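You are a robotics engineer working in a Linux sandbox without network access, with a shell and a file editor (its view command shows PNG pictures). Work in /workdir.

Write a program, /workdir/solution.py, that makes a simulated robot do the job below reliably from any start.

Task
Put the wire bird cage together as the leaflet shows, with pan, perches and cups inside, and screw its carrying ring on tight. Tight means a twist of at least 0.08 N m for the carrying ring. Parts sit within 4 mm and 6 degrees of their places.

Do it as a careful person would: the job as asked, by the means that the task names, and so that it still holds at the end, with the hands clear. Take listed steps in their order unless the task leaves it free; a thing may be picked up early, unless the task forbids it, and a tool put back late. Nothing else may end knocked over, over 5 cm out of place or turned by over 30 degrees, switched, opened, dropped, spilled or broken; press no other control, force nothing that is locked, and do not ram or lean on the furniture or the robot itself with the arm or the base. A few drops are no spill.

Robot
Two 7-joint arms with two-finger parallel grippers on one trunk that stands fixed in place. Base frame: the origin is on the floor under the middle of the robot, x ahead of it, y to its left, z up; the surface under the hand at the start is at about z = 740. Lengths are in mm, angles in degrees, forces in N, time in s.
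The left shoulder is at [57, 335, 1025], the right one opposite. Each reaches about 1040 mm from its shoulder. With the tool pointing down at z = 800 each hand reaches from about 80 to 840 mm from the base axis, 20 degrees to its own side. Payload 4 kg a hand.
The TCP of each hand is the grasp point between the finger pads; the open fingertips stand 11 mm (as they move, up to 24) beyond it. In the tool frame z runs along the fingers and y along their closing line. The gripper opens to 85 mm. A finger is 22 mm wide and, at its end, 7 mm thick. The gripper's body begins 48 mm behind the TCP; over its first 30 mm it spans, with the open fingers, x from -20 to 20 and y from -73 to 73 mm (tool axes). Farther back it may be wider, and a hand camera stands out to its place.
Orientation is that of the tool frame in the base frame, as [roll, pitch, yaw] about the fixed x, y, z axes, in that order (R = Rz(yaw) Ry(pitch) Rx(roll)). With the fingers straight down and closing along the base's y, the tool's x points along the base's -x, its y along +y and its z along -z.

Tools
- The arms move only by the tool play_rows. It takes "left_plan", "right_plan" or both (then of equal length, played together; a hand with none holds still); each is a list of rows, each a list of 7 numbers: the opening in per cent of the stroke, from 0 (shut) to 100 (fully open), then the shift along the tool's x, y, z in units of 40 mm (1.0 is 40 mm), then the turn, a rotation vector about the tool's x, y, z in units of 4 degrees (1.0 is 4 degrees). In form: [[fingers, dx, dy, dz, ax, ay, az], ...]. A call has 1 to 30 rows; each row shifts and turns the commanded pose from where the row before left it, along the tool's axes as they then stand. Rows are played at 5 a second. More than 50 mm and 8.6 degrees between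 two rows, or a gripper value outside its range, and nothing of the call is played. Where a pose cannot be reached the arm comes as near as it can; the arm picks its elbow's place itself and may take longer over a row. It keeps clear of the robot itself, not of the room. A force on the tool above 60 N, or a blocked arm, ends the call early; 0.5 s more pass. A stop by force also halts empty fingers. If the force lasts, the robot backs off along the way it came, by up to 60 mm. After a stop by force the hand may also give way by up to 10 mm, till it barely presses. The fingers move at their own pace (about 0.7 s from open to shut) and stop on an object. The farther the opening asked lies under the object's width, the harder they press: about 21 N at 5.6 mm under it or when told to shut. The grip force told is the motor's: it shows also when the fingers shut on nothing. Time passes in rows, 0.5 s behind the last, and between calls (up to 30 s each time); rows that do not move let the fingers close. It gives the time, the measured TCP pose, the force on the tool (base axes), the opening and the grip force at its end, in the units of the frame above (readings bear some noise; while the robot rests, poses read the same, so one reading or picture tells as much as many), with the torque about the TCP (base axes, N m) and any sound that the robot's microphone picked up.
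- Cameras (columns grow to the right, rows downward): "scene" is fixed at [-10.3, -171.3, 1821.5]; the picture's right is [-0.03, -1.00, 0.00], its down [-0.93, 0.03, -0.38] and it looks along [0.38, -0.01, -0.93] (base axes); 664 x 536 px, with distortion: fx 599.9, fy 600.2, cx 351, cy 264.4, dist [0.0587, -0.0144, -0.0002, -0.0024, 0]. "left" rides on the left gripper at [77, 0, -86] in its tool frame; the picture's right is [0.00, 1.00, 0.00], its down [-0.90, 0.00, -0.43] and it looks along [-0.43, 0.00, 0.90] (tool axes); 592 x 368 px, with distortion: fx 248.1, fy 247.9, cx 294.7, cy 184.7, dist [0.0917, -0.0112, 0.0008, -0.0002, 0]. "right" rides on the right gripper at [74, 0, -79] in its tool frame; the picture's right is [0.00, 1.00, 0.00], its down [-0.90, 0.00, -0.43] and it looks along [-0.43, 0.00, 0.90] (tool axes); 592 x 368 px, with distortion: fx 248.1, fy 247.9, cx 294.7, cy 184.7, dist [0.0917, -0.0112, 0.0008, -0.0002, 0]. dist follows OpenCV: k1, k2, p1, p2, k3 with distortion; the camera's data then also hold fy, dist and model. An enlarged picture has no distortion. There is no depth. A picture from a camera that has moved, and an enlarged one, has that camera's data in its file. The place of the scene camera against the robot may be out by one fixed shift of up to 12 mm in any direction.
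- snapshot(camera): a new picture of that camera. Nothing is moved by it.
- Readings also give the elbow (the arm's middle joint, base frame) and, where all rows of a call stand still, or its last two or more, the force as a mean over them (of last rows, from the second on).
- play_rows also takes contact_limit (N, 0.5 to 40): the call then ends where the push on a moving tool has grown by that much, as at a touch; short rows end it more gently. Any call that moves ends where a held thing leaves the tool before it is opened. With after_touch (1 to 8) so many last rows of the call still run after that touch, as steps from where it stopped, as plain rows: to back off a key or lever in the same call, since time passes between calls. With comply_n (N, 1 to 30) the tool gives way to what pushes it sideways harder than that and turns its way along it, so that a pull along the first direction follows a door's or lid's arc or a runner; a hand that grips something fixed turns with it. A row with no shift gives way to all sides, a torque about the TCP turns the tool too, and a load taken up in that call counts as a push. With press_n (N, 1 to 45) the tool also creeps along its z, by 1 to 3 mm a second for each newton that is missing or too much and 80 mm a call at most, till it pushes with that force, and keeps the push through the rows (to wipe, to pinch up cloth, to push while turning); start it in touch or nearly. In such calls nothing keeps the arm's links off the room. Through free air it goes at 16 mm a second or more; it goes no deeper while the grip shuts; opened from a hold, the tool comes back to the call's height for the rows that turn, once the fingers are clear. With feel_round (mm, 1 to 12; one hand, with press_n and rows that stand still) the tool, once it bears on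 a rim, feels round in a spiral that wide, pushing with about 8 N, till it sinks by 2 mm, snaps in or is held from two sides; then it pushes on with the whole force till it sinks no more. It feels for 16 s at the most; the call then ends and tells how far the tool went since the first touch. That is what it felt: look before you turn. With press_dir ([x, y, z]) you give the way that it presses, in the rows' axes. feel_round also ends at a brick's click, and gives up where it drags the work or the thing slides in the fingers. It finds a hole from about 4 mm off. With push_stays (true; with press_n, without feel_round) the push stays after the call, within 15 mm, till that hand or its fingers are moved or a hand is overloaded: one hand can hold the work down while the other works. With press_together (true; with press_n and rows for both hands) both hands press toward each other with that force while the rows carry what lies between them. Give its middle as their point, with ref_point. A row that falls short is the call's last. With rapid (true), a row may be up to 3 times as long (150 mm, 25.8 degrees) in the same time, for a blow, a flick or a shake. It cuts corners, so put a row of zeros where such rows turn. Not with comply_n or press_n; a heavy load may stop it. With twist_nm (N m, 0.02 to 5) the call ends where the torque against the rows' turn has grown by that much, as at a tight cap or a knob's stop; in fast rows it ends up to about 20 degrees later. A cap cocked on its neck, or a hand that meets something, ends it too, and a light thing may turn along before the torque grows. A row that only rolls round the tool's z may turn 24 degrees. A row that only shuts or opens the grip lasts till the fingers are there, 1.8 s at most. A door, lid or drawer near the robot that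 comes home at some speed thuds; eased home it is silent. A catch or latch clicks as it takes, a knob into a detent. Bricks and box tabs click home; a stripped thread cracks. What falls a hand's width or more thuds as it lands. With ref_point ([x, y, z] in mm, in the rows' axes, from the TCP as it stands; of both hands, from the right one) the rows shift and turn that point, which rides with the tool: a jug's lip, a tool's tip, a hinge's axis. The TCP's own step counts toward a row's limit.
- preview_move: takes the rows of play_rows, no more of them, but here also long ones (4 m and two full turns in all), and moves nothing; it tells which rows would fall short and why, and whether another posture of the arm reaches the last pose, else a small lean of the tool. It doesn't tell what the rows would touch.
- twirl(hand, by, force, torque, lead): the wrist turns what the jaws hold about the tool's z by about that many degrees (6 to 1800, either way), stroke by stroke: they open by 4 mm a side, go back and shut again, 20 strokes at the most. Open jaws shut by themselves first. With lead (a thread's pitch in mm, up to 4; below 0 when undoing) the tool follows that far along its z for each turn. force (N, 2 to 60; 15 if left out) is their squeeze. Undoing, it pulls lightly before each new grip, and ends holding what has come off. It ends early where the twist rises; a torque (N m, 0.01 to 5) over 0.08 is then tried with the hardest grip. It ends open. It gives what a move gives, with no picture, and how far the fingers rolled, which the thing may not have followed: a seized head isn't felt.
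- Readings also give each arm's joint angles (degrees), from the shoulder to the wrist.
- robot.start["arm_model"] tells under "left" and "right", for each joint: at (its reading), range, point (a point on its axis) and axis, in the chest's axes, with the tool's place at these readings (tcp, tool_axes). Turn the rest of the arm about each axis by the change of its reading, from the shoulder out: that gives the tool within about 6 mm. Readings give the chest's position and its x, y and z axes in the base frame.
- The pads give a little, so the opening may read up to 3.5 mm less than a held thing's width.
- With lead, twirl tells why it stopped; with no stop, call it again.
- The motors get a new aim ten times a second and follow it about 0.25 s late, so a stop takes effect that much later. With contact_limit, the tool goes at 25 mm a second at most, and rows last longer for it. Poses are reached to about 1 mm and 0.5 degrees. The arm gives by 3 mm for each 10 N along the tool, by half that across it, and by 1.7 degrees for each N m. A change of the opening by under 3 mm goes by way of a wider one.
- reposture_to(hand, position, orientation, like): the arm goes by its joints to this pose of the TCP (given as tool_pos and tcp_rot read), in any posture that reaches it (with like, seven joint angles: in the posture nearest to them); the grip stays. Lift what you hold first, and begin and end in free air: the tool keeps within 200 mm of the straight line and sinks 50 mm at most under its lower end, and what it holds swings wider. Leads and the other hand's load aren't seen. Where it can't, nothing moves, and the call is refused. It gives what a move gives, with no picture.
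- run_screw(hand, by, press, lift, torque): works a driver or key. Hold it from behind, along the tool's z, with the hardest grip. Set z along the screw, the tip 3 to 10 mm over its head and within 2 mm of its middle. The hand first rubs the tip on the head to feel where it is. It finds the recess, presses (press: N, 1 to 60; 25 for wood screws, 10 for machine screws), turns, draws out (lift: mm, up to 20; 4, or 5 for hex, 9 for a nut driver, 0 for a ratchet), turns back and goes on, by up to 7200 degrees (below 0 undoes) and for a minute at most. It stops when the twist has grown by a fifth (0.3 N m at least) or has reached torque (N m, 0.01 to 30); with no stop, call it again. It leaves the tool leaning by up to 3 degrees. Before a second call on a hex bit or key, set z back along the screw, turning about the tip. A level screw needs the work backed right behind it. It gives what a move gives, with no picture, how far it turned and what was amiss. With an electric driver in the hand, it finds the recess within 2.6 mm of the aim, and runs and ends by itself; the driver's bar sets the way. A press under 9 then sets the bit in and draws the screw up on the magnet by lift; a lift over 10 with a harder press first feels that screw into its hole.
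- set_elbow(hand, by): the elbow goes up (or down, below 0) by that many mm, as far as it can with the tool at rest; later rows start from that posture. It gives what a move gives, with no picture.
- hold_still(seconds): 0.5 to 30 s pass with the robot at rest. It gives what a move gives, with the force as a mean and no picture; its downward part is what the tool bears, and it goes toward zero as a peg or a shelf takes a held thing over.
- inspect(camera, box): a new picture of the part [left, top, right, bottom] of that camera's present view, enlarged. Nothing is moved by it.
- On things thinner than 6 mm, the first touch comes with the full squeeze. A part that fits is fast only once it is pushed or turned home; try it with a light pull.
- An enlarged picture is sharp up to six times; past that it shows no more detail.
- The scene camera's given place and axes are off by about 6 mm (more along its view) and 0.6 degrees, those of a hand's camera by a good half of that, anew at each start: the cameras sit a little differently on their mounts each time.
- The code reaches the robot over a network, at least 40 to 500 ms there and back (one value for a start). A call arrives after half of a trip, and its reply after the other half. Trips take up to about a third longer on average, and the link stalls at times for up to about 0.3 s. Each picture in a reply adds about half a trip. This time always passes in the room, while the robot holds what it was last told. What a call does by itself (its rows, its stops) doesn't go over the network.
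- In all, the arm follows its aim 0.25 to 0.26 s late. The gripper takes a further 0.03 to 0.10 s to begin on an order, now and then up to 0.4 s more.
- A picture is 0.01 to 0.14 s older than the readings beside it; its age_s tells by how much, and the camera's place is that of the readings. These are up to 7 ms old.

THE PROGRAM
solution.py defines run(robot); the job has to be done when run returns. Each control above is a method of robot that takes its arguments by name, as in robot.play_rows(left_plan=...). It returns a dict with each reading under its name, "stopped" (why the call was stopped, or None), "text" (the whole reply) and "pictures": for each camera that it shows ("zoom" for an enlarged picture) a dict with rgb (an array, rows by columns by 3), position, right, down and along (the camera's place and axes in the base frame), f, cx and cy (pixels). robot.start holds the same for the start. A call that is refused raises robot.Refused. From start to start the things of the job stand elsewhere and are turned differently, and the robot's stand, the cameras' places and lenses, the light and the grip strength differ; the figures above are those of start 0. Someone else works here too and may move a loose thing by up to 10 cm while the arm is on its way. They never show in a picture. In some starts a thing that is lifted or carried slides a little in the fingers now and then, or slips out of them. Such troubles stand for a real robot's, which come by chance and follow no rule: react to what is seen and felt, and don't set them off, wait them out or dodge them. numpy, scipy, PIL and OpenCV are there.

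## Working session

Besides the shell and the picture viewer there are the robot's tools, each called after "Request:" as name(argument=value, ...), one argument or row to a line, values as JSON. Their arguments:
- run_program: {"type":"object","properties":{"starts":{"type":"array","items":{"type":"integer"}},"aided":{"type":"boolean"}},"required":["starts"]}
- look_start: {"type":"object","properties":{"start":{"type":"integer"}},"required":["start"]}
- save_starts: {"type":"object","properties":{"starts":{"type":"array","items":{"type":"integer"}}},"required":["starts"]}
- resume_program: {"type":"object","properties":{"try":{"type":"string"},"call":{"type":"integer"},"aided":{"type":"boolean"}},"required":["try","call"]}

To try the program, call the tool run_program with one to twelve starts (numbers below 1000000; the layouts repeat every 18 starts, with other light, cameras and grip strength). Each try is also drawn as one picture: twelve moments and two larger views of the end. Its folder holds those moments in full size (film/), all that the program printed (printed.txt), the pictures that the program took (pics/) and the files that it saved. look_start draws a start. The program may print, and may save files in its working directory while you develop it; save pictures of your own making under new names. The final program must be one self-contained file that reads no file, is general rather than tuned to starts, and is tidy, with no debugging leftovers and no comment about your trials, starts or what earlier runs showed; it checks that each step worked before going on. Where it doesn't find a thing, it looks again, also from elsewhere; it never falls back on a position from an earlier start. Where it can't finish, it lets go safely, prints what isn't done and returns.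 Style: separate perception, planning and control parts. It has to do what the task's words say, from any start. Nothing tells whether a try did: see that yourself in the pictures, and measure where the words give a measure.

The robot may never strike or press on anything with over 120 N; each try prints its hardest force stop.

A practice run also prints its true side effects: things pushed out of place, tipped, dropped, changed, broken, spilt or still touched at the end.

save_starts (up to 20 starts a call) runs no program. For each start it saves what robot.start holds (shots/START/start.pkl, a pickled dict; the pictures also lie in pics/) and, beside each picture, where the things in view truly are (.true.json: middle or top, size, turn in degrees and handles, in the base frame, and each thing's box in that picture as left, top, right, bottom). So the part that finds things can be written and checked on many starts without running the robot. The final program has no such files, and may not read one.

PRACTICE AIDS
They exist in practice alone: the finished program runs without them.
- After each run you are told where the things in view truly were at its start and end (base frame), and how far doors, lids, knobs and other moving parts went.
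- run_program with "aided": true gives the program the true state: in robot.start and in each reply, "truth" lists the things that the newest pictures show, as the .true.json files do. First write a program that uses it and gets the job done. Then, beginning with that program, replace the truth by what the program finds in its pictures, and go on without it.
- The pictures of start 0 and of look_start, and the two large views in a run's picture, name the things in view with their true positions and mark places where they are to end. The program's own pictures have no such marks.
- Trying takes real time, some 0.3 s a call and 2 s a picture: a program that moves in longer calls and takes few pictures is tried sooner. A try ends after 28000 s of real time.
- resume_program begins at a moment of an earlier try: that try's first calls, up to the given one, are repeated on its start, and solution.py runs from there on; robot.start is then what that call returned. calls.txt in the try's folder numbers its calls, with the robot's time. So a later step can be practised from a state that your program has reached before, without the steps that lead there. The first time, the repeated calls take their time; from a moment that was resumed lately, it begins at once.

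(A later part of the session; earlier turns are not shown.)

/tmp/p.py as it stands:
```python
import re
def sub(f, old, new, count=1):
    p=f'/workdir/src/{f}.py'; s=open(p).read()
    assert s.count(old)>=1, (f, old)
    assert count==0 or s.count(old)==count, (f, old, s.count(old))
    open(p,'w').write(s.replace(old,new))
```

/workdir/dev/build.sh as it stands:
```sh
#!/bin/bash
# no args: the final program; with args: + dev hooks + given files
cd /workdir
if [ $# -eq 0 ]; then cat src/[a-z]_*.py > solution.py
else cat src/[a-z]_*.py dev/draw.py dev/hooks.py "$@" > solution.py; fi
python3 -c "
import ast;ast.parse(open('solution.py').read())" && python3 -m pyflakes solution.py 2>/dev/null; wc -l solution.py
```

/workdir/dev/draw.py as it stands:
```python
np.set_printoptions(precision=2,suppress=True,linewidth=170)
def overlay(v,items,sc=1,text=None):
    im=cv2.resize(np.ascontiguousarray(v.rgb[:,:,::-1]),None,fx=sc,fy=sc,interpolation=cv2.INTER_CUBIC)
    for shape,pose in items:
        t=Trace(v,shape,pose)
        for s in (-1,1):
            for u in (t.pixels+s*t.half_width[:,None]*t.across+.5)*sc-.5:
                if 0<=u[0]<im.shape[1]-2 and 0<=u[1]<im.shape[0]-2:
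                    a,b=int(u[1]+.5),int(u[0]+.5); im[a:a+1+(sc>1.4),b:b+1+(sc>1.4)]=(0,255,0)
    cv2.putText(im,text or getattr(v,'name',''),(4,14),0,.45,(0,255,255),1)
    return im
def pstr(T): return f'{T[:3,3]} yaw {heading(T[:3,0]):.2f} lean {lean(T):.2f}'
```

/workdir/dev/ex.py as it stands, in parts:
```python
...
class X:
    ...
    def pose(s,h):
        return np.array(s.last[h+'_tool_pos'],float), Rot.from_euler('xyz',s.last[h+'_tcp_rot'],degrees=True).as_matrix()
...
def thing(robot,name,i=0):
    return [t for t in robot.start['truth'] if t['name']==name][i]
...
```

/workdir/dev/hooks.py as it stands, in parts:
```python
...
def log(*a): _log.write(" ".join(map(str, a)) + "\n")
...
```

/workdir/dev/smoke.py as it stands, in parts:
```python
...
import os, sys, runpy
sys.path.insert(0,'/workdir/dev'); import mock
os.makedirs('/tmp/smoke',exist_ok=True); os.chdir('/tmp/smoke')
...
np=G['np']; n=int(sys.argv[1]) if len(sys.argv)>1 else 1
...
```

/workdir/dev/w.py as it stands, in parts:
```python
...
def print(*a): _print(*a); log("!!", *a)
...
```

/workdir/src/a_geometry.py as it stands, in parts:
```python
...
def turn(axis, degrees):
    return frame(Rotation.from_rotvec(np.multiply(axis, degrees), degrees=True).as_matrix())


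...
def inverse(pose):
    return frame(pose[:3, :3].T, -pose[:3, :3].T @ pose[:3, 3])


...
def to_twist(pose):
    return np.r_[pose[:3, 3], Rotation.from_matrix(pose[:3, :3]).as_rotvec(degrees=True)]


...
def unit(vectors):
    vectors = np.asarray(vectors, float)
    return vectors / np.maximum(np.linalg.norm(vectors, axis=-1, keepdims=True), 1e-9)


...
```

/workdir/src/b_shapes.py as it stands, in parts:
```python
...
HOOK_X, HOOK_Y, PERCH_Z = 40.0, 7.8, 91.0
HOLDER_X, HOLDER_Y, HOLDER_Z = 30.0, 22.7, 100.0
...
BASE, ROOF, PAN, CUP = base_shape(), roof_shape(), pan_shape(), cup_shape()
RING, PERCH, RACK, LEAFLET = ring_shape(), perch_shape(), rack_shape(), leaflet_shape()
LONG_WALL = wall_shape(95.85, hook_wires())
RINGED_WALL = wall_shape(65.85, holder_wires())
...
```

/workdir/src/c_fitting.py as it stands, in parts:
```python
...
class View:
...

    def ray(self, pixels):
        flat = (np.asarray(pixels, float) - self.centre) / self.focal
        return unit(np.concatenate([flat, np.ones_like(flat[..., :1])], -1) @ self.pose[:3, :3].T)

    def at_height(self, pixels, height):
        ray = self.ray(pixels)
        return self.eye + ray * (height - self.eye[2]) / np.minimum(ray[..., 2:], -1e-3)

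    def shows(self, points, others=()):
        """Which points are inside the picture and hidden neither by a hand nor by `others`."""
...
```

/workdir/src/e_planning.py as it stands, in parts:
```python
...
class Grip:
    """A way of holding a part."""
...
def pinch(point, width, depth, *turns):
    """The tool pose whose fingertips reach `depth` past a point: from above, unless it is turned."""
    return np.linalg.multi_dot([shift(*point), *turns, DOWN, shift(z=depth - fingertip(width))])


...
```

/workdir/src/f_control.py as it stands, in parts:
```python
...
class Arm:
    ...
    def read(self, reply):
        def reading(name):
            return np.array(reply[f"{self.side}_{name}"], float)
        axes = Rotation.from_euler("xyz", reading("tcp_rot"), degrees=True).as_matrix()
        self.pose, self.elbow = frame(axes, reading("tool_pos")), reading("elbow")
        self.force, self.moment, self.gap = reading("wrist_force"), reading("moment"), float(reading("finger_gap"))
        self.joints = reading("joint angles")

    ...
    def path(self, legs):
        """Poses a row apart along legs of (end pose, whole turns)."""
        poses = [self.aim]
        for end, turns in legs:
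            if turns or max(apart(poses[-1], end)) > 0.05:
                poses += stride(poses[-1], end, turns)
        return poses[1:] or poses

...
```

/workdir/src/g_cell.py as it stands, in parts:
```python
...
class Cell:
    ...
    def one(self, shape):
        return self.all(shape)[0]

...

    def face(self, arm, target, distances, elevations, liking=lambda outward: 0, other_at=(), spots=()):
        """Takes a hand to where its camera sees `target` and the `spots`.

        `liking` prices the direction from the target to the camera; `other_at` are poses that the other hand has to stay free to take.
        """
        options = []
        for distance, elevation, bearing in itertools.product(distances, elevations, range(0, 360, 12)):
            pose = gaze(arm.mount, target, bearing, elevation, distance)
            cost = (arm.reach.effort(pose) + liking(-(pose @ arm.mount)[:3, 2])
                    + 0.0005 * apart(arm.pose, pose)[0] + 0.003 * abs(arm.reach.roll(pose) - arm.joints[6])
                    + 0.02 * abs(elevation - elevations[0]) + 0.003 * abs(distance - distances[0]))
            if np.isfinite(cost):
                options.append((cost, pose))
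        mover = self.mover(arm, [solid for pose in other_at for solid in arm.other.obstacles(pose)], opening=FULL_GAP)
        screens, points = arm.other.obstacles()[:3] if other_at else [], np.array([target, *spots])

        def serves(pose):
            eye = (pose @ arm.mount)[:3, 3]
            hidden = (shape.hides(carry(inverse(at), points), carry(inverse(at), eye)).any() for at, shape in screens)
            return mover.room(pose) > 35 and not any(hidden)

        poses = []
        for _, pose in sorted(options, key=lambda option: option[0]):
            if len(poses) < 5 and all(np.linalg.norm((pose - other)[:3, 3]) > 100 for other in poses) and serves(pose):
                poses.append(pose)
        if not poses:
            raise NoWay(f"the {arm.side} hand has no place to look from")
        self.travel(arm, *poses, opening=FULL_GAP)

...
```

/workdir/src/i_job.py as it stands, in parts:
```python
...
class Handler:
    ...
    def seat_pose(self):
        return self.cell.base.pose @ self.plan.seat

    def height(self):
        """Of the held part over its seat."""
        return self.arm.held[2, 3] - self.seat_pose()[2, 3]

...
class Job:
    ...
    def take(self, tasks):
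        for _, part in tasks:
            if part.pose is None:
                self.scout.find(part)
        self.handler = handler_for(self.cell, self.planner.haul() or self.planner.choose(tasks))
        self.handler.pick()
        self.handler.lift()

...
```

```bash
cd /workdir; sed -i '/^ *say(/d' src/i_job.py; grep -n "say(" src/*; awk 'length>120{print FILENAME": "FNR": "length": "$0}' src/*.py
cat > dev/lint.py <<'PYEOF'
import ast, glob, collections, re
src = "".join(open(f).read() for f in sorted(glob.glob('/workdir/src/[a-z]_*.py')))
tree = ast.parse(src)
loads = collections.Counter()
for n in ast.walk(tree):
    if isinstance(n, ast.Name) and isinstance(n.ctx, ast.Load): loads[n.id] += 1
    if isinstance(n, ast.Attribute) and isinstance(n.ctx, ast.Load): loads[n.attr] += 1
for n in ast.walk(tree):
    if isinstance(n, (ast.FunctionDef, ast.ClassDef)) and not loads[n.name] and not n.name.startswith('__'): print('unused def', n.name)
    if isinstance(n, ast.Attribute) and isinstance(n.ctx, ast.Store) and not loads[n.attr]: print('unused attr', n.attr)
    if isinstance(n, ast.AnnAssign) and not loads[n.target.id]: print('unused field', n.target.id)
    if isinstance(n, (ast.Import, ast.ImportFrom)):
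        for a in n.names:
            if not loads[a.asname or a.name]: print('unused import', a.name)
for n in tree.body:
    if isinstance(n, ast.Assign):
        for t in ast.walk(n):
            if isinstance(t, ast.Name) and isinstance(t.ctx, ast.Store) and not loads[t.id]: print('unused global', t.id)
import builtins
glob_names = {t.id for n in tree.body if isinstance(n, ast.Assign) for t in ast.walk(n) if isinstance(t, ast.Name) and isinstance(t.ctx, ast.Store)}
glob_names |= {n.name for n in tree.body if isinstance(n, (ast.FunctionDef, ast.ClassDef))} | {a.asname or a.name for n in tree.body if isinstance(n, (ast.Import, ast.ImportFrom)) for a in n.names} | set(dir(builtins))
tops = [n for n in tree.body if isinstance(n, ast.FunctionDef)] + [m for n in tree.body if isinstance(n, ast.ClassDef) for m in n.body if isinstance(m, ast.FunctionDef)]
for f in tops:
    st = {x.id for x in ast.walk(f) if isinstance(x, ast.Name) and isinstance(x.ctx, ast.Store)} | {a.arg for a in ast.walk(f) if isinstance(a, ast.arg)} | {x.name for x in ast.walk(f) if isinstance(x, (ast.FunctionDef, ast.ExceptHandler)) and x.name}
    ld = {x.id for x in ast.walk(f) if isinstance(x, ast.Name) and isinstance(x.ctx, ast.Load)}
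    for v in st - ld - {'_', 'self', f.name}: print('unused local', f.name, v)
    for v in ld - st - glob_names: print('UNDEFINED', f.name, v)
print(len(src.splitlines()), 'lines;', sum(len(l) > 120 for l in src.splitlines()), 'long;', len(re.findall(r'\n{4,}', src)), 'triple blanks')
PYEOF
python3 dev/lint.py; cat dev/p.py
```

```text
src/e_planning.py: 51: 121:         """The strain, and more with the last joint near its end, the upper arm upright or the wrist by the other arm."""
src/e_planning.py: 109: 121:         """The whole turns that may be added on the way so that the last joint, now at `roll`, stays within its range."""
src/e_planning.py: 185: 124: FITTING_PINCH = {LONG_WALL: ((HOOK_X, HOOK_Y, PERCH_Z - 3), 16, 6.5), RINGED_WALL: ((HOLDER_X, HOLDER_Y, HOLDER_Z), 36, 12)}
src/e_planning.py: 248: 123:         holds += [Grip(pinch((side * x, y, z), width, depth, turn(X, -90), turn(Z, yaw), turn(Y, tilt)), width, width + 10,
src/e_planning.py: 249: 122:                        1 + abs(tilt) / 100, aloft=True) for side in (-1, 1) for yaw in (-90, 90) for tilt in (-30, 0, 30)]
src/e_planning.py: 259: 122:     holds = [Grip(pinch(band, width, 6, turn(Y, tilt)), width, 56, abs(tilt) / 100) for tilt in (-45, -30, 0, 30, 45, 60)]
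src/e_planning.py: 290: 123:     holds += [Grip(pinch(centre, wire, 7, turn(Y, tilt)), wire, 36, abs(tilt) / 100) for tilt in (-45, -30, 0, 30, 45, 55)]
src/g_cell.py: 87: 135:         `liking` prices the direction from the target to the camera; `other_at` are poses that the other hand has to stay free to take.
src/g_cell.py: 147: 126:             grips = (shift(z=15 + out) @ turn(Y, angle) @ shift(z=-15) @ arm.grip for out in (0, 6) for angle in (0, -12, 12))
src/h_choosing.py: 51: 121:         """The effort of getting the fingers round a part at `pose`. `more` are the obstacles of an arm that holds it."""
src/h_choosing.py: 69: 121:         """The ends that the door wall and the ringed wall may take: either, unless the cups are hard to reach at one."""
src/i_job.py: 271: 122:         """Sets the ring on the stud and gives it a first half turn. If it has not sunk, it is tried with a light pull."""
src/i_job.py: 495: 123:         left = [thing.name for thing in job.cell.things if thing.seat is None and thing.shape not in (BASE, RACK, LEAFLET)]
unused def at_height
unused local face outward
2296 lines; 13 long; 1 triple blanks
import re
def sub(f, old, new, count=1):
    p=f'/workdir/src/{f.removesuffix(".py")}.py'; s=open(p).read()
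    assert s.count(old)>=1, (f, old)
    assert count==0 or s.count(old)==count, (f, old, s.count(old))
    open(p,'w').write(s.replace(old,new))
```

```bash
cd /workdir; python3 - <<'PYEOF'
import sys; sys.path.insert(0,'/workdir/dev')
from p import sub
sub('e_planning','"""The strain, and more with the last joint near its end, the upper arm upright or the wrist by the other arm."""',
    '"""The strain, and more for a last joint near its end, an upright upper arm or a wrist by the other arm."""')
sub('e_planning','"""The whole turns that may be added on the way so that the last joint, now at `roll`, stays within its range."""',
    '"""The whole turns that may be added on the way so that the last joint, now at `roll`, stays in range."""')
sub('e_planning','FITTING_PINCH = {LONG_WALL: ((HOOK_X, HOOK_Y, PERCH_Z - 3), 16, 6.5), RINGED_WALL: ((HOLDER_X, HOLDER_Y, HOLDER_Z), 36, 12)}',
    'FITTING_PINCH = {LONG_WALL: ((HOOK_X, HOOK_Y, PERCH_Z - 3), 16, 6.5),\n                 RINGED_WALL: ((HOLDER_X, HOLDER_Y, HOLDER_Z), 36, 12)}')
sub('e_planning','''        holds += [Grip(pinch((side * x, y, z), width, depth, turn(X, -90), turn(Z, yaw), turn(Y, tilt)), width, width + 10,
                       1 + abs(tilt) / 100, aloft=True) for side in (-1, 1) for yaw in (-90, 90) for tilt in (-30, 0, 30)]
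''','''        holds += [Grip(pinch((side * x, y, z), width, depth, turn(X, -90), turn(Z, yaw), turn(Y, tilt)),
                       width, width + 10, 1 + abs(tilt) / 100, aloft=True)
                  for side in (-1, 1) for yaw in (-90, 90) for tilt in (-30, 0, 30)]
''')
sub('e_planning','width, 56, abs(tilt) / 100) for tilt in (-45, -30, 0, 30, 45, 60)]','width, 56, abs(tilt) / 100)\n             for tilt in (-45, -30, 0, 30, 45, 60)]')
sub('e_planning','wire, 36, abs(tilt) / 100) for tilt in (-45, -30, 0, 30, 45, 55)]','wire, 36, abs(tilt) / 100)\n              for tilt in (-45, -30, 0, 30, 45, 55)]')
sub('g_cell','''`liking` prices the direction from the target to the camera; `other_at` are poses that the other hand has to stay free to take.
''','''`liking` prices the direction from the target to the camera; `other_at` are poses that the other
        hand has to stay free to take.
''')
sub('g_cell','liking=lambda outward: 0, other_at','liking, other_at')
sub('g_cell','@ arm.grip for out in (0, 6) for angle in (0, -12, 12))','@ arm.grip\n                     for out in (0, 6) for angle in (0, -12, 12))')
sub('h_choosing','"""The effort of getting the fingers round a part at `pose`. `more` are the obstacles of an arm that holds it."""',
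    '"""The effort of getting the fingers round a part at `pose`, past `more` obstacles if an arm holds it."""')
sub('h_choosing','"""The ends that the door wall and the ringed wall may take: either, unless the cups are hard to reach at one."""',
    '"""The ends that the door wall and the ringed wall may take: either, unless cups are hard to set at one."""')
sub('i_job','"""Sets the ring on the stud and gives it a first half turn. If it has not sunk, it is tried with a light pull."""',
    '"""Sets the ring on the stud and gives it a first half turn. If it has not sunk, a light pull tries it."""')
sub('i_job','''        left = [thing.name for thing in job.cell.things if thing.seat is None and thing.shape not in (BASE, RACK, LEAFLET)]
''','''        left = [thing.name for thing in job.cell.things
                if thing.seat is None and thing.shape not in (BASE, RACK, LEAFLET)]
''')
sub('c_fitting','''    def ray(self, pixels):
        flat = (np.asarray(pixels, float) - self.centre) / self.focal
        return unit(np.concatenate([flat, np.ones_like(flat[..., :1])], -1) @ self.pose[:3, :3].T)

    def at_height(self, pixels, height):
        ray = self.ray(pixels)
        return self.eye + ray * (height - self.eye[2]) / np.minimum(ray[..., 2:], -1e-3)

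''','')
s=open('src/b_shapes.py').read().rstrip('\n')+'\n\n\n'; open('src/b_shapes.py','w').write(s)
s=open('src/e_planning.py').read().rstrip('\n')+'\n\n\n'; open('src/e_planning.py','w').write(s)
PYEOF
grep -n "\.ray(\|at_height" src/* dev/draw.py dev/hooks.py dev/w.py dev/xcommon.py; python3 dev/lint.py; for f in src/*; do echo $f $(tail -c 4 $f | xxd -p); done; grep -n "face(" src/*
cat >> dev/w.py <<'PYEOF'
def _after(cls, name, text):
    inner = getattr(cls, name)
    def outer(self, *a, **k):
        r = inner(self, *a, **k)
        log("##", name, r, *text(self))
        return r
    setattr(cls, name, outer)
_after(Handler, "lower", lambda s: (to_twist(inverse(s.seat_pose()) @ s.arm.held), s.arm.force))
_after(PanHandler, "off_middle", lambda s: ())
_after(RingHandler, "half_turn", lambda s: (round(s.height(), 2), s.arm.force, s.arm.moment, s.arm.gap))
PYEOF
dev/build.sh dev/w.py; time python3 dev/smoke.py 1
```

```text
2297 lines; 0 long; 1 triple blanks
src/a_geometry.py
src/b_shapes.py
src/c_fitting.py
src/d_spotting.py
src/e_planning.py
src/f_control.py
src/g_cell.py
src/h_choosing.py
src/i_job.py
src/g_cell.py:84:    def face(self, arm, target, distances, elevations, liking, other_at=(), spots=()):
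src/g_cell.py:207:                    self.cell.face(arm, middle, (distance, distance + 60, distance + 140), (58, 50, 66), liking)
src/i_job.py:97:        self.cell.face(arm.other, entry[:3, 3], (350, 320, 390, 430), elevations, liking,
2405 solution.py
smoke ended 358 calls 519 sbash: xxd: command not found
bash: xxd: command not found
bash: xxd: command not found
bash: xxd: command not found
bash: xxd: command not found
bash: xxd: command not found
bash: xxd: command not found
bash: xxd: command not found
bash: xxd: command not found

real	0m12.693s
user	0m12.611s
sys	0m0.128s
```

```bash
cd /workdir; python3 - <<'PYEOF'
import glob
fs=sorted(glob.glob('src/[a-z]_*.py'))
for f in fs:
    s=open(f).read().strip('\n')+('\n' if f==fs[-1] else '\n\n\n'); open(f,'w').write(s)
PYEOF
python3 dev/lint.py; dev/build.sh dev/w.py; python3 dev/smoke.py 1; python3 dev/smoke.py 2; nproc
```

```text
2300 lines; 0 long; 0 triple blanks
2408 solution.py
smoke ended 358 calls 519 s
smoke ended 353 calls 483 s
2
```

Request:
run_program(
  starts=[172,173,174,175,176,177,178,179,180,181,182,183],
)

```text
start 172: the program ran to its end; ended at 701 s after 422 calls; force stops 0; side effects: none; picture: runs/043_start172/film.png
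truly, at the start (base frame, mm): cage base middle [383.0, -172.0, 818.0], turned 101.0 degrees; tin pan middle [327.0, -435.0, 758.0], turned -90.0 degrees; cage roof middle [500.0, -445.0, 791.0], turned -90.0 degrees; long cage wall middle [562.0, 186.0, 819.0], turned -86.0 degrees; long cage wall middle [492.0, 181.0, 819.0], turned -86.0 degrees; ringed cage wall middle [415.0, 176.0, 817.0], turned -86.0 degrees; cage door wall middle [319.0, 169.0, 819.0], turned -86.0 degrees; wooden perch middle [357.0, 64.0, 764.0], turned -86.0 degrees; blue feed cup middle [535.0, -667.0, 756.0], turned 1.0 degrees; wooden perch middle [360.0, 21.0, 764.0], turned -86.0 degrees; blue feed cup middle [296.0, -601.0, 765.0], turned 61.0 degrees; carrying ring middle [348.0, -691.0, 765.0], turned -48.0 degrees; parts board middle [431.0, 142.0, 755.0], turned -86.0 degrees; leaflet middle [762.0, -196.0, 873.0], turned -100.0 degrees; parts board middle [425.0, -470.0, 744.0], turned -90.0 degrees
truly, at the end (base frame, mm): cage base middle [383.0, -171.0, 818.0], turned 101.0 degrees; tin pan middle [383.0, -171.0, 763.0], turned -79.0 degrees; cage roof middle [383.0, -171.0, 930.0], turned -79.0 degrees; long cage wall middle [318.0, -184.0, 824.0], turned -79.0 degrees; long cage wall middle [448.0, -158.0, 824.0], turned 101.0 degrees; ringed cage wall middle [367.0, -93.0, 824.0], turned -169.0 degrees; cage door wall middle [403.0, -269.0, 824.0], turned 12.0 degrees; wooden perch middle [390.0, -211.0, 846.0], turned -79.0 degrees; blue feed cup middle [398.0, -90.0, 855.0], turned 74.0 degrees; wooden perch middle [374.0, -132.0, 846.0], turned -79.0 degrees; blue feed cup middle [338.0, -101.0, 855.0], turned 150.0 degrees; carrying ring middle [383.0, -171.0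, 989.0], turned 116.0 degrees; parts board middle [425.0, -470.0, 744.0], turned -90.0 degrees

start 173: the program ran to its end; ended at 920 s after 524 calls; force stops 0; side effects: none; picture: runs/043_start173/film.png
truly, at the start (base frame, mm): cage base middle [481.0, -165.0, 818.0], turned 32.0 degrees; tin pan middle [439.0, -465.0, 758.0], turned -84.0 degrees; cage roof middle [612.0, -457.0, 791.0], turned -84.0 degrees; long cage wall middle [660.0, 167.0, 819.0], turned -90.0 degrees; long cage wall middle [590.0, 166.0, 819.0], turned -90.0 degrees; ringed cage wall middle [512.0, 166.0, 817.0], turned -90.0 degrees; cage door wall middle [416.0, 165.0, 819.0], turned -90.0 degrees; wooden perch middle [447.0, 58.0, 764.0], turned -90.0 degrees; blue feed cup middle [659.0, -605.0, 765.0], turned -141.0 degrees; wooden perch middle [447.0, 15.0, 764.0], turned -90.0 degrees; blue feed cup middle [446.0, -642.0, 765.0], turned -160.0 degrees; carrying ring middle [384.0, -700.0, 748.0], turned -171.0 degrees; parts board middle [527.0, 131.0, 755.0], turned -90.0 degrees; parts board middle [540.0, -489.0, 744.0], turned -84.0 degrees; leaflet middle [869.0, -170.0, 873.0], turned -98.0 degrees
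truly, at the end (base frame, mm): cage base middle [572.0, -181.0, 818.0], turned 33.0 degrees; tin pan middle [572.0, -181.0, 763.0], turned -147.0 degrees; cage roof middle [572.0, -181.0, 930.0], turned 32.0 degrees; long cage wall middle [608.0, -236.0, 824.0], turned 33.0 degrees; long cage wall middle [537.0, -125.0, 824.0], turned -147.0 degrees; ringed cage wall middle [639.0, -138.0, 824.0], turned 123.0 degrees; cage door wall middle [488.0, -235.0, 824.0], turned -57.0 degrees; wooden perch middle [539.0, -203.0, 846.0], turned -147.0 degrees; blue feed cup middle [654.0, -164.0, 855.0], turned -50.0 degrees; wooden perch middle [606.0, -160.0, 846.0], turned -147.0 degrees; blue feed cup middle [621.0, -114.0, 855.0], turned -99.0 degrees; carrying ring middle [572.0, -181.0, 989.0], turned -73.0 degrees; parts board middle [540.0, -489.0, 744.0], turned -84.0 degrees
Setback: the base is not where it was.
Setback: the carrying ring has slipped out of the fingers.
Setback: the carrying ring has slipped out of the fingers.

start 174: the program ran to its end; ended at 670 s after 424 calls; force stops 0; side effects: none; picture: runs/043_start174/film.png
truly, at the start (base frame, mm): cage base middle [404.0, -102.0, 818.0], turned -170.0 degrees; tin pan middle [392.0, -346.0, 758.0], turned -94.0 degrees; cage roof middle [564.0, -368.0, 791.0], turned -94.0 degrees; long cage wall middle [604.0, 206.0, 819.0], turned -93.0 degrees; long cage wall middle [534.0, 210.0, 819.0], turned -93.0 degrees; ringed cage wall middle [456.0, 215.0, 817.0], turned -93.0 degrees; cage door wall middle [361.0, 220.0, 819.0], turned -93.0 degrees; wooden perch middle [385.0, 112.0, 764.0], turned -93.0 degrees; blue feed cup middle [372.0, -513.0, 765.0],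 turned -8.0 degrees; wooden perch middle [382.0, 69.0, 764.0], turned -93.0 degrees; blue feed cup middle [603.0, -657.0, 756.0], turned -29.0 degrees; carrying ring middle [503.0, -654.0, 765.0], turned -136.0 degrees; parts board middle [469.0, 179.0, 755.0], turned -93.0 degrees; parts board middle [488.0, -387.0, 744.0], turned -94.0 degrees
truly, at the end (base frame, mm): cage base middle [404.0, -102.0, 818.0], turned -170.0 degrees; tin pan middle [406.0, -103.0, 763.0], turned 10.0 degrees; cage roof middle [405.0, -101.0, 930.0], turned 10.0 degrees; long cage wall middle [416.0, -168.0, 824.0], turned 10.0 degrees; long cage wall middle [394.0, -37.0, 824.0], turned -170.0 degrees; ringed cage wall middle [326.0, -116.0, 824.0], turned -80.0 degrees; cage door wall middle [503.0, -85.0, 824.0], turned 100.0 degrees; wooden perch middle [444.0, -95.0, 846.0], turned -170.0 degrees; blue feed cup middle [334.0, -145.0, 855.0], turned 60.0 degrees; wooden perch middle [365.0, -108.0, 846.0], turned -170.0 degrees; blue feed cup middle [324.0, -86.0, 855.0], turned 55.0 degrees; carrying ring middle [405.0, -101.0, 989.0], turned 129.0 degrees; parts board middle [488.0, -387.0, 744.0], turned -94.0 degrees

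start 175: the program ran to its end; ended at 724 s after 436 calls; force stops 0; side effects: none; picture: runs/043_start175/film.png
truly, at the start (base frame, mm): cage base middle [376.0, -190.0, 818.0], turned -179.0 degrees; tin pan middle [294.0, -395.0, 758.0], turned 86.0 degrees; cage roof middle [488.0, -447.0, 791.0], turned -94.0 degrees; long cage wall middle [577.0, 149.0, 819.0], turned -92.0 degrees; long cage wall middle [507.0, 151.0, 819.0], turned -92.0 degrees; ringed cage wall middle [429.0, 153.0, 817.0], turned -92.0 degrees; cage door wall middle [334.0, 156.0, 819.0], turned -92.0 degrees; wooden perch middle [361.0, 48.0, 764.0], turned -92.0 degrees; blue feed cup middle [416.0, -637.0, 757.0], turned 153.0 degrees; wooden perch middle [360.0, 5.0, 764.0], turned -92.0 degrees; blue feed cup middle [655.0, -675.0, 756.0], turned -173.0 degrees; carrying ring middle [292.0, -521.0, 774.0], turned 76.0 degrees; leaflet middle [759.0, -192.0, 873.0], turned -91.0 degrees; parts board middle [443.0, 118.0, 755.0], turned -92.0 degrees; parts board middle [411.0, -467.0, 744.0], turned -94.0 degrees
truly, at the end (base frame, mm): cage base middle [376.0, -190.0, 818.0], turned -179.0 degrees; tin pan middle [376.0, -190.0, 763.0], turned -180.0 degrees; cage roof middle [376.0, -190.0, 930.0], turned 0.0 degrees; long cage wall middle [376.0, -124.0, 824.0], turned -179.0 degrees; long cage wall middle [378.0, -256.0, 824.0], turned 1.0 degrees; ringed cage wall middle [296.0, -191.0, 824.0], turned -89.0 degrees; cage door wall middle [476.0, -188.0, 824.0], turned 91.0 degrees; wooden perch middle [417.0, -189.0, 846.0], turned -179.0 degrees; blue feed cup middle [299.0, -221.0, 855.0], turned 177.0 degrees; wooden perch middle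 [337.0, -191.0, 846.0], turned -179.0 degrees; blue feed cup middle [299.0, -161.0, 855.0], turned -115.0 degrees; carrying ring middle [376.0, -190.0, 989.0], turned -60.0 degrees; parts board middle [411.0, -467.0, 744.0], turned -94.0 degrees

start 176: the program ran to its end; ended at 835 s after 452 calls; force stops 0; side effects: none; picture: runs/043_start176/film.png
truly, at the start (base frame, mm): cage base middle [369.0, -164.0, 818.0], turned -23.0 degrees; tin pan middle [322.0, -435.0, 758.0], turned -87.0 degrees; cage roof middle [495.0, -436.0, 791.0], turned -87.0 degrees; long cage wall middle [568.0, 154.0, 819.0], turned -91.0 degrees; long cage wall middle [498.0, 155.0, 819.0], turned -91.0 degrees; ringed cage wall middle [420.0, 156.0, 817.0], turned -91.0 degrees; cage door wall middle [324.0, 158.0, 819.0], turned -91.0 degrees; wooden perch middle [352.0, 51.0, 764.0], turned -91.0 degrees; blue feed cup middle [314.0, -700.0, 756.0], turned -143.0 degrees; wooden perch middle [351.0, 8.0, 764.0], turned -91.0 degrees; blue feed cup middle [569.0, -736.0, 756.0], turned 10.0 degrees; carrying ring middle [559.0, -637.0, 765.0], turned -159.0 degrees; parts board middle [434.0, 121.0, 755.0], turned -91.0 degrees; leaflet middle [757.0, -166.0, 873.0], turned -87.0 degrees; parts board middle [422.0, -465.0, 744.0], turned -87.0 degrees
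truly, at the end (base frame, mm): cage base middle [370.0, -164.0, 818.0], turned -23.0 degrees; tin pan middle [368.0, -165.0, 763.0], turned -23.0 degrees; cage roof middle [371.0, -164.0, 930.0], turned -23.0 degrees; long cage wall middle [396.0, -103.0, 824.0], turned 157.0 degrees; long cage wall middle [344.0, -225.0, 824.0], turned -23.0 degrees; ringed cage wall middle [296.0, -132.0, 824.0], turned -113.0 degrees; cage door wall middle [462.0, -203.0, 824.0], turned 67.0 degrees; wooden perch middle [407.0, -179.0, 846.0], turned 157.0 degrees; blue feed cup middle [287.0, -161.0, 855.0], turned -52.0 degrees; wooden perch middle [334.0, -148.0, 846.0], turned -23.0 degrees; blue feed cup middle [312.0, -105.0, 855.0], turned 90.0 degrees; carrying ring middle [371.0, -164.0, 989.0], turned 112.0 degrees; parts board middle [422.0, -465.0, 744.0], turned -87.0 degrees

start 177: the program ran to its end; ended at 749 s after 426 calls; force stops 0; side effects: none; picture: runs/043_start177/film.png
truly, at the start (base frame, mm): cage base middle [443.0, -68.0, 818.0], turned -84.0 degrees; tin pan middle [298.0, -383.0, 758.0], turned -80.0 degrees; cage roof middle [570.0, -447.0, 791.0], turned 153.0 degrees; long cage wall middle [558.0, 271.0, 819.0], turned -91.0 degrees; long cage wall middle [488.0, 272.0, 819.0], turned -91.0 degrees; ringed cage wall middle [410.0, 273.0, 817.0], turned -91.0 degrees; cage door wall middle [314.0, 274.0, 819.0], turned -91.0 degrees; wooden perch middle [343.0, 167.0, 764.0], turned -91.0 degrees; blue feed cup middle [326.0, -619.0, 756.0], turned 80.0 degrees; wooden perch middle [343.0, 124.0, 764.0], turned -91.0 degrees; blue feed cup middle [292.0, -112.0, 756.0], turned 82.0 degrees; carrying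 ring middle [504.0, -612.0, 765.0], turned -123.0 degrees; parts board middle [424.0, 238.0, 755.0], turned -91.0 degrees; leaflet middle [728.0, -42.0, 873.0], turned -96.0 degrees
truly, at the end (base frame, mm): cage base middle [444.0, -69.0, 818.0], turned -84.0 degrees; tin pan middle [444.0, -68.0, 763.0], turned -84.0 degrees; cage roof middle [444.0, -68.0, 930.0], turned -84.0 degrees; long cage wall middle [378.0, -76.0, 824.0], turned -84.0 degrees; long cage wall middle [509.0, -62.0, 824.0], turned 96.0 degrees; ringed cage wall middle [452.0, -149.0, 824.0], turned 6.0 degrees; cage door wall middle [433.0, 30.0, 824.0], turned -174.0 degrees; wooden perch middle [439.0, -29.0, 846.0], turned -84.0 degrees; blue feed cup middle [482.0, -143.0, 855.0], turned 161.0 degrees; wooden perch middle [448.0, -109.0, 846.0], turned -84.0 degrees; blue feed cup middle [422.0, -149.0, 855.0], turned 132.0 degrees; carrying ring middle [444.0, -68.0, 989.0], turned 126.0 degrees; parts board middle [425.0, -370.0, 744.0], turned -90.0 degrees

start 178: the program ran to its end; ended at 757 s after 447 calls; force stops 0; side effects: none; picture: runs/043_start178/film.png
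truly, at the start (base frame, mm): cage base middle [461.0, -170.0, 818.0], turned -90.0 degrees; tin pan middle [328.0, -378.0, 758.0], turned -177.0 degrees; cage roof middle [519.0, -426.0, 791.0], turned -89.0 degrees; long cage wall middle [565.0, 156.0, 819.0], turned -95.0 degrees; long cage wall middle [495.0, 162.0, 819.0], turned -95.0 degrees; ringed cage wall middle [418.0, 169.0, 817.0], turned -95.0 degrees; cage door wall middle [322.0, 177.0, 819.0], turned -95.0 degrees; wooden perch middle [343.0, 68.0, 764.0], turned -95.0 degrees; blue feed cup middle [264.0, -584.0, 757.0], turned -107.0 degrees; wooden perch middle [340.0, 25.0, 764.0], turned -95.0 degrees; blue feed cup middle [316.0, -656.0, 756.0], turned 84.0 degrees; carrying ring middle [494.0, -698.0, 765.0], turned -4.0 degrees; parts board middle [429.0, 133.0, 755.0], turned -95.0 degrees; leaflet middle [745.0, -138.0, 873.0], turned -88.0 degrees; parts board middle [445.0, -453.0, 744.0], turned -89.0 degrees
truly, at the end (base frame, mm): cage base middle [461.0, -170.0, 818.0], turned -90.0 degrees; tin pan middle [461.0, -169.0, 763.0], turned -90.0 degrees; cage roof middle [460.0, -169.0, 930.0], turned -90.0 degrees; long cage wall middle [395.0, -170.0, 824.0], turned -90.0 degrees; long cage wall middle [527.0, -169.0, 824.0], turned 90.0 degrees; ringed cage wall middle [462.0, -250.0, 824.0], turned 0.0 degrees; cage door wall middle [460.0, -70.0, 824.0], turned -180.0 degrees; wooden perch middle [460.0, -130.0, 846.0], turned -90.0 degrees; blue feed cup middle [492.0, -247.0, 855.0], turned -3.0 degrees; wooden perch middle [460.0, -210.0, 846.0], turned -90.0 degrees; blue feed cup middle [432.0, -248.0, 855.0], turned 153.0 degrees; carrying ring middle [460.0,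 -169.0, 989.0], turned 104.0 degrees; parts board middle [445.0, -453.0, 744.0], turned -89.0 degrees

start 179: the program ran to its end; ended at 545 s after 302 calls; force stops 0; side effects: none; picture: runs/043_start179/film.png
truly, at the start (base frame, mm): cage base middle [568.0, -164.0, 818.0], turned -88.0 degrees; tin pan middle [427.0, -435.0, 758.0], turned -90.0 degrees; cage roof middle [600.0, -445.0, 791.0], turned -90.0 degrees; long cage wall middle [650.0, 163.0, 819.0], turned -88.0 degrees; long cage wall middle [580.0, 160.0, 819.0], turned -88.0 degrees; ringed cage wall middle [502.0, 158.0, 817.0], turned -88.0 degrees; cage door wall middle [406.0, 155.0, 819.0], turned -88.0 degrees; wooden perch middle [440.0, 49.0, 764.0], turned -88.0 degrees; blue feed cup middle [623.0, -664.0, 756.0], turned -63.0 degrees; wooden perch middle [441.0, 6.0, 764.0], turned -88.0 degrees; blue feed cup middle [404.0, -249.0, 756.0], turned 29.0 degrees; carrying ring middle [433.0, -649.0, 765.0], turned -37.0 degrees; parts board middle [517.0, 124.0, 755.0], turned -88.0 degrees
truly, at the end (base frame, mm): cage base middle [622.0, -190.0, 818.0], turned -88.0 degrees; tin pan middle [623.0, -191.0, 763.0], turned -88.0 degrees; cage roof middle [600.0, -445.0, 791.0], turned -90.0 degrees; long cage wall middle [650.0, 163.0, 819.0], turned -88.0 degrees; long cage wall middle [556.0, -192.0, 824.0], turned -88.0 degrees; ringed cage wall middle [502.0, 158.0, 817.0], turned -88.0 degrees; cage door wall middle [406.0, 155.0, 819.0], turned -88.0 degrees; wooden perch middle [440.0, 49.0, 764.0], turned -88.0 degrees; blue feed cup middle [623.0, -664.0, 756.0], turned -63.0 degrees; wooden perch middle [441.0, 6.0, 764.0], turned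 -88.0 degrees; blue feed cup middle [404.0, -249.0, 756.0], turned 29.0 degrees; carrying ring middle [433.0, -649.0, 765.0], turned -37.0 degrees; parts board middle [525.0, -470.0, 744.0], turned -90.0 degrees
Setback: the base is not where it was.
Setback: the long wall lies where no hand can take it to its place.
Setback: the long wall lies where no hand can take it to its place.
Setback: the long wall lies where no hand can take it to its place.
Setback: the long wall lies where no hand can take it to its place.
Setback: the long wall lies where no hand can take it to its place.
Setback: the long wall lies where no hand can take it to its place.
Setback: the long wall lies where no hand can take it to its place.
Setback: the long wall lies where no hand can take it to its place.
Setback: the long wall lies where no hand can take it to its place.
Setback: the long wall lies where no hand can take it to its place.
Giving up because the long wall lies where no hand can take it to its place. Not fitted: door wall, ringed wall, long wall, perch, perch, roof, cup, cup, carrying ring.

start 180: the program ran to its end; ended at 754 s after 431 calls; force stops 0; side effects: none; picture: runs/043_start180/film.png
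truly, at the start (base frame, mm): cage base middle [468.0, -182.0, 818.0], turned -94.0 degrees; tin pan middle [327.0, -435.0, 758.0], turned -90.0 degrees; cage roof middle [534.0, -520.0, 791.0], turned -175.0 degrees; long cage wall middle [568.0, 143.0, 819.0], turned -98.0 degrees; long cage wall middle [499.0, 152.0, 819.0], turned -98.0 degrees; ringed cage wall middle [422.0, 163.0, 817.0], turned -98.0 degrees; cage door wall middle [327.0, 175.0, 819.0], turned -98.0 degrees; wooden perch middle [342.0, 65.0, 764.0], turned -98.0 degrees; blue feed cup middle [301.0, -643.0, 756.0], turned -180.0 degrees; wooden perch middle [336.0, 23.0, 764.0], turned -98.0 degrees; blue feed cup middle [285.0, -187.0, 756.0], turned -51.0 degrees; carrying ring middle [538.0, -713.0, 765.0], turned 26.0 degrees; parts board middle [431.0, 126.0, 755.0], turned -98.0 degrees; leaflet middle [738.0, -155.0, 873.0], turned -87.0 degrees; parts board middle [425.0, -470.0, 744.0], turned -90.0 degrees
truly, at the end (base frame, mm): cage base middle [468.0, -182.0, 818.0], turned -94.0 degrees; tin pan middle [467.0, -180.0, 763.0], turned -94.0 degrees; cage roof middle [468.0, -181.0, 930.0], turned -94.0 degrees; long cage wall middle [402.0, -177.0, 824.0], turned -94.0 degrees; long cage wall middle [534.0, -186.0, 824.0], turned 86.0 degrees; ringed cage wall middle [462.0, -262.0, 824.0], turned -4.0 degrees; cage door wall middle [475.0, -82.0, 824.0], turned 176.0 degrees; wooden perch middle [472.0, -142.0, 846.0], turned -94.0 degrees; blue feed cup middle [432.0, -256.0, 855.0], turned -122.0 degrees; wooden perch middle [466.0, -221.0, 846.0], turned -94.0 degrees; blue feed cup middle [493.0, -262.0, 855.0], turned -77.0 degrees; carrying ring middle [468.0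, -181.0, 989.0], turned -65.0 degrees; parts board middle [425.0, -470.0, 744.0], turned -90.0 degrees

start 181: the program ran to its end; ended at 812 s after 436 calls; force stops 0; side effects: none; picture: runs/043_start181/film.png
truly, at the start (base frame, mm): cage base middle [532.0, -153.0, 818.0], turned -174.0 degrees; tin pan middle [377.0, -385.0, 758.0], turned -90.0 degrees; cage roof middle [550.0, -395.0, 791.0], turned -90.0 degrees; long cage wall middle [604.0, 208.0, 819.0], turned -95.0 degrees; long cage wall middle [534.0, 215.0, 819.0], turned -95.0 degrees; ringed cage wall middle [456.0, 222.0, 817.0], turned -95.0 degrees; cage door wall middle [361.0, 231.0, 819.0], turned -95.0 degrees; wooden perch middle [381.0, 121.0, 764.0], turned -95.0 degrees; blue feed cup middle [342.0, -618.0, 756.0], turned -104.0 degrees; wooden perch middle [377.0, 79.0, 764.0], turned -95.0 degrees; blue feed cup middle [365.0, -529.0, 765.0], turned -165.0 degrees; carrying ring middle [651.0, -609.0, 765.0], turned 167.0 degrees; parts board middle [467.0, 186.0, 755.0], turned -95.0 degrees; leaflet middle [795.0, -148.0, 873.0], turned -89.0 degrees; parts board middle [475.0, -420.0, 744.0], turned -90.0 degrees
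truly, at the end (base frame, mm): cage base middle [532.0, -153.0, 818.0], turned -173.0 degrees; tin pan middle [531.0, -154.0, 763.0], turned 7.0 degrees; cage roof middle [532.0, -153.0, 930.0], turned 6.0 degrees; long cage wall middle [540.0, -219.0, 824.0], turned 7.0 degrees; long cage wall middle [525.0, -87.0, 824.0], turned -173.0 degrees; ringed cage wall middle [611.0, -144.0, 824.0], turned 97.0 degrees; cage door wall middle [433.0, -165.0, 824.0], turned -84.0 degrees; wooden perch middle [492.0, -157.0, 846.0], turned -173.0 degrees; blue feed cup middle [612.0, -175.0, 855.0], turned -43.0 degrees; wooden perch middle [572.0, -147.0, 846.0], turned -173.0 degrees; blue feed cup middle [606.0, -115.0, 855.0], turned -109.0 degrees; carrying ring middle [532.0, -153.0, 989.0], turned -70.0 degrees; parts board middle [475.0, -420.0, 744.0], turned -90.0 degrees

start 182: the program ran to its end; ended at 863 s after 444 calls; force stops 0; side effects: none; picture: runs/043_start182/film.png
truly, at the start (base frame, mm): cage base middle [449.0, -84.0, 818.0], turned -91.0 degrees; tin pan middle [342.0, -364.0, 758.0], turned -85.0 degrees; cage roof middle [575.0, -454.0, 789.0], turned 76.0 degrees; long cage wall middle [577.0, 297.0, 819.0], turned -88.0 degrees; long cage wall middle [507.0, 294.0, 819.0], turned -88.0 degrees; ringed cage wall middle [290.0, 5.0, 761.0], turned 85.0 degrees; cage door wall middle [334.0, 288.0, 819.0], turned -88.0 degrees; wooden perch middle [368.0, 182.0, 764.0], turned -88.0 degrees; blue feed cup middle [292.0, -159.0, 756.0], turned 20.0 degrees; wooden perch middle [369.0, 139.0, 764.0], turned -88.0 degrees; blue feed cup middle [391.0, -616.0, 756.0], turned 124.0 degrees; carrying ring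 middle [306.0, -546.0, 774.0], turned 23.0 degrees; parts board middle [445.0, 257.0, 755.0], turned -88.0 degrees; leaflet middle [764.0, -27.0, 873.0], turned -90.0 degrees
truly, at the end (base frame, mm): cage base middle [449.0, -83.0, 818.0], turned -91.0 degrees; tin pan middle [449.0, -83.0, 763.0], turned -92.0 degrees; cage roof middle [449.0, -83.0, 930.0], turned 88.0 degrees; long cage wall middle [383.0, -82.0, 824.0], turned -91.0 degrees; long cage wall middle [515.0, -85.0, 824.0], turned 89.0 degrees; ringed cage wall middle [448.0, -164.0, 824.0], turned -1.0 degrees; cage door wall middle [452.0, 17.0, 824.0], turned 179.0 degrees; wooden perch middle [450.0, -123.0, 846.0], turned -91.0 degrees; blue feed cup middle [417.0, -160.0, 855.0], turned 73.0 degrees; wooden perch middle [450.0, -43.0, 846.0], turned -91.0 degrees; blue feed cup middle [478.0, -161.0, 855.0], turned -179.0 degrees; carrying ring middle [449.0, -83.0, 989.0], turned -60.0 degrees; parts board middle [443.0, -390.0, 744.0], turned -85.0 degrees

start 183: the program ran to its end; ended at 915 s after 450 calls; force stops 0; side effects: none; picture: runs/043_start183/film.png
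truly, at the start (base frame, mm): cage base middle [395.0, -168.0, 818.0], turned -164.0 degrees; tin pan middle [351.0, -469.0, 758.0], turned -93.0 degrees; cage roof middle [568.0, -618.0, 789.0], turned 61.0 degrees; long cage wall middle [563.0, 176.0, 819.0], turned -89.0 degrees; long cage wall middle [493.0, 175.0, 819.0], turned -89.0 degrees; ringed cage wall middle [415.0, 174.0, 817.0], turned -89.0 degrees; cage door wall middle [319.0, 173.0, 819.0], turned -89.0 degrees; wooden perch middle [351.0, 66.0, 764.0], turned -89.0 degrees; blue feed cup middle [299.0, -640.0, 765.0], turned 13.0 degrees; wooden perch middle [352.0, 23.0, 764.0], turned -89.0 degrees; blue feed cup middle [380.0, -673.0, 756.0], turned 34.0 degrees; carrying ring middle [226.0, -453.0, 765.0], turned -89.0 degrees; parts board middle [430.0, 139.0, 755.0], turned -89.0 degrees; leaflet middle [754.0, -180.0, 873.0], turned -95.0 degrees
truly, at the end (base frame, mm): cage base middle [396.0, -167.0, 818.0], turned -164.0 degrees; tin pan middle [396.0, -167.0, 763.0], turned 16.0 degrees; cage roof middle [396.0, -166.0, 930.0], turned -164.0 degrees; long cage wall middle [378.0, -103.0, 824.0], turned -164.0 degrees; long cage wall middle [415.0, -230.0, 824.0], turned 16.0 degrees; ringed cage wall middle [319.0, -189.0, 824.0], turned -74.0 degrees; cage door wall middle [492.0, -139.0, 824.0], turned 106.0 degrees; wooden perch middle [358.0, -177.0, 846.0], turned -164.0 degrees; blue feed cup middle [314.0, -160.0, 855.0], turned 105.0 degrees; wooden perch middle [435.0, -156.0, 846.0], turned -164.0 degrees; blue feed cup middle [331.0, -217.0, 855.0], turned 105.0 degrees; carrying ring middle [396.0, -166.0, 989.0], turned -60.0 degrees; parts board middle [447.0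, -509.0, 744.0], turned -93.0 degrees
```

```bash
cd /workdir; grep -E "^(##|!!|>>)" runs/043_start179/log.txt | cut -c1-200 | head -70; grep LEAFLET runs/043_start179/log.txt | cut -c1-200; echo; grep -E "^(##|!!)" runs/043_start173/log.txt | grep -v "## thing" | cut -c1-200 | tail -40
```

```text
>> calibrate cpu 0
## calibrated True
>> calibrate cpu 1
## calibrated True
>> survey cpu 1
>> take_stock cpu 8
>> search cup    cpu 17
>> examine cup  cpu 19
>> search cup    cpu 21
>> examine cup  cpu 22
>> search carrying ring    cpu 24
>> examine carrying ring  cpu 26
>> examine carrying ring  cpu 29
## thing leaflet [ 873.05 -121.73  735.  ] yaw -87.12 lean 0.00
## thing base [ 567.99 -166.15  740.57] yaw 92.39 lean 0.35
## thing rack [516.1  122.97 739.95] yaw -88.24 lean 0.47
## thing door wall [401.07 154.75 751.45] yaw -88.08 lean 4.33
## thing ringed wall [475.03 157.11 750.72] yaw -88.15 lean 5.85
## thing long wall [570.7  160.03 752.98] yaw -88.25 lean 4.18
## thing long wall [640.46 162.03 753.01] yaw -88.17 lean 4.24
## thing perch [440.42  49.41 767.09] yaw -88.29 lean 89.88
## thing perch [441.7    6.53 767.13] yaw -88.30 lean 89.89
## thing roof [ 599.73 -446.46  751.27] yaw 89.99 lean 0.29
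## thing pan [ 427.96 -436.27  752.38] yaw 90.30 lean 1.29
## thing cup [ 622.74 -663.54  741.37] yaw -4.30 lean 0.18
## thing cup [ 403.9  -249.07  742.31] yaw 8.74 lean 0.45
## thing carrying ring [ 432.42 -649.35  742.1 ] yaw -36.48 lean 0.18
>> choose  cpu 30
## plan pan right grip 1 cost 0.74 from [ 427.96 -436.27  752.38] yaw 90.30 lean 1.29 to [ 0.  0. 14.] yaw 0.00 lean 0.00
>> pick cpu 30
>> set_in cpu 31
!! Setback: the base is not where it was.
>> recover cpu 32
>> find base cpu 32
>> search base    cpu 32
>> examine base  cpu 33
>> set_in cpu 34
>> lower cpu 36
## lower True [-0.94 -0.26 -1.87  0.07  0.23  0.12] [-0.6  0.2  1.4]
## off_middle [-2.18  1.64 -0.  ]
## off_middle [ 0.16  0.33 -0.  ]
>> check cpu 36
## DONE call 135 t 204.8 real 370
>> choose  cpu 37
## plan long wall right grip 3 cost 1.03 from [570.7  160.03 752.98] yaw -88.25 lean 4.18 to [ 0. 70. 14.] yaw 180.00 lean 0.00
>> pick cpu 37
>> set_in cpu 37
>> lower cpu 40
## lower True [-0.53  0.02 -0.15  0.17 -0.13  0.05] [-0.1 -1.8  4.1]
>> check cpu 40
## DONE call 170 t 258.6 real 449
>> choose  cpu 40
!! Setback: the long wall lies where no hand can take it to its place.
>> recover cpu 43
>> find long wall cpu 43
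>> examine long wall  cpu 44
>> choose  cpu 49
!! Setback: the long wall lies where no hand can take it to its place.
>> recover cpu 52
>> find long wall cpu 52
>> examine long wall  cpu 52
>> choose  cpu 58
!! Setback: the long wall lies where no hand can take it to its place.
>> recover cpu 61
>> find long wall cpu 61
>> examine long wall  cpu 62
>> choose  cpu 68
!! Setback: the long wall lies where no hand can take it to its place.
>> recover cpu 71
>> find long wall cpu 71
  fit 2 LEAFLET q=0.74 n=768 [ 875.83 -117.98  735.42] yaw -86.81 lean 1.01 moved [-3.6   2.96  0.42  0.87  0.52  0.31] ['v002_c5l', 'v003_c8l', 'v004_c11r', 'v005_c14r', 'v006_c17r', 'v007_c20r']

## plan door wall right grip 1 cost 0.63 from [410.52 164.6  750.74] yaw -89.41 lean 4.43 to [-100.    0.   14.] yaw -90.00 lean 0.00
## lower True [ 1.21  0.78  0.28 -0.02 -0.15  0.23] [-0.3  0.1  2.6]
## DONE call 219 t 351.4 real 587
## plan ringed wall left grip 2 cost 1.40 from [484.78 164.95 750.29] yaw -89.39 lean 5.89 to [100.  -0.  14.] yaw 90.00 lean 0.00
## lower True [-0.25 -0.39  0.35 -0.07 -0.07  0.32] [-1.5  0.8  3.9]
## DONE call 251 t 404.9 real 665
## plan perch right grip 0 cost 2.16 from [447.12  57.63 765.12] yaw -89.41 lean 90.41 to [-40.   0. 105.] yaw 0.00 lean 90.00
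## lower True [ 0.5  -0.12 -0.15  0.04  0.3  -0.14] [-1.5 -0.6  3.2]
## DONE call 273 t 439.2 real 709
## plan perch right grip 0 cost 2.21 from [447.45  14.54 765.01] yaw -89.37 lean 90.38 to [ 40.   0. 105.] yaw 0.00 lean 90.00
## lower True [ 0.52 -1.11  0.21 -0.38 -0.14  0.34] [ 0.4 -0.2  1.9]
## DONE call 293 t 468.7 real 749
## plan cup right grip 0 cost 0.13 from [ 445.51 -641.59  750.31] yaw 12.65 lean 0.31 to [77.3 30.  99. ] yaw 180.00 lean 0.00
## lower True [-0.58  0.12 -1.03  0.13  0.43 -0.25] [-1.1  0.2  5. ]
## DONE call 312 t 497.3 real 799
## plan cup right grip 0 cost 0.61 from [ 658.85 -605.01  750.61] yaw 2.40 lean 0.16 to [ 77.3 -30.   99. ] yaw 180.00 lean 0.00
## lower True [-0.31  0.32 -1.22 -0.04  0.08  0.14] [-1.7 -0.5  3.6]
## DONE call 331 t 525.2 real 841
## plan roof right grip 2 cost 0.19 from [ 611.46 -456.66  750.75] yaw 95.89 lean 0.31 to [  0.   0. 148.] yaw 180.00 lean 0.00
## lower True [-0.27  0.55 -0.36  0.58 -0.23  0.16] [-0.5 -1.4  3.9]
## DONE call 363 t 570.0 real 907
## plan carrying ring right grip H2 cost 3.07 from [ 380.83 -675.96  756.4 ] yaw 9.11 lean 106.36 to [480.     0.   982.64] yaw 180.00 lean 30.00
!! Setback: the carrying ring has slipped out of the fingers.
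## plan carrying ring right grip H2 cost 3.23 from [ 377.54 -676.41  756.5 ] yaw 9.39 lean 105.97 to [480.     0.   982.64] yaw 180.00 lean 30.00
## plan carrying ring right grip 0 cost 0.06 from [447.99  37.41 751.17] yaw 29.95 lean 0.08 to [  0.   0. 224.] yaw 150.00 lean 0.00
!! Setback: the carrying ring has slipped out of the fingers.
## plan carrying ring right grip 0 cost 0.48 from [449.63  39.3  750.46] yaw 29.34 lean 0.19 to [  0.   0. 224.] yaw 150.00 lean 0.00
## half_turn False 5.71 [-1.2  0.6  6.1] [-0.03  0.01 -0.02] 3.4
## half_turn False 5.31 [ 0.7 -1.7  6.4] [-0.04  0.05  0.02] 4.2
## half_turn False 4.91 [-0.4 -1.8  5. ] [-0.09  0.12  0.  ] 4.1
## half_turn False 4.41 [-2.2 -1.2  4. ] [-0.05  0.11  0.04] 3.6
## half_turn False 3.91 [-1.3  0.8  4.8] [0.   0.05 0.04] 4.2
## half_turn False 3.31 [ 1.4 -0.3  5. ] [-0.13  0.    0.02] 4.2
## half_turn False 2.72 [ 1.6 -1.2  4.5] [-0.11 -0.03  0.01] 4.0
## half_turn False 2.22 [ 1.  -0.5  4.8] [-0.07  0.12  0.03] 4.1
## half_turn False 2.12 [ 0.2 -1.5  3.7] [-0.02  0.11  0.  ] 4.1
## half_turn False 1.82 [ 0.2 -0.4  3.7] [-0.07  0.12  0.02] 3.9
## half_turn False 1.22 [-1.2 -2.1  4.2] [-0.09  0.    0.  ] 4.2
## half_turn True 0.43 [ 0.9 -0.1  4.8] [-0.01  0.06  0.29] 3.9
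## DONE call 522 t 915.9 real 1498
```

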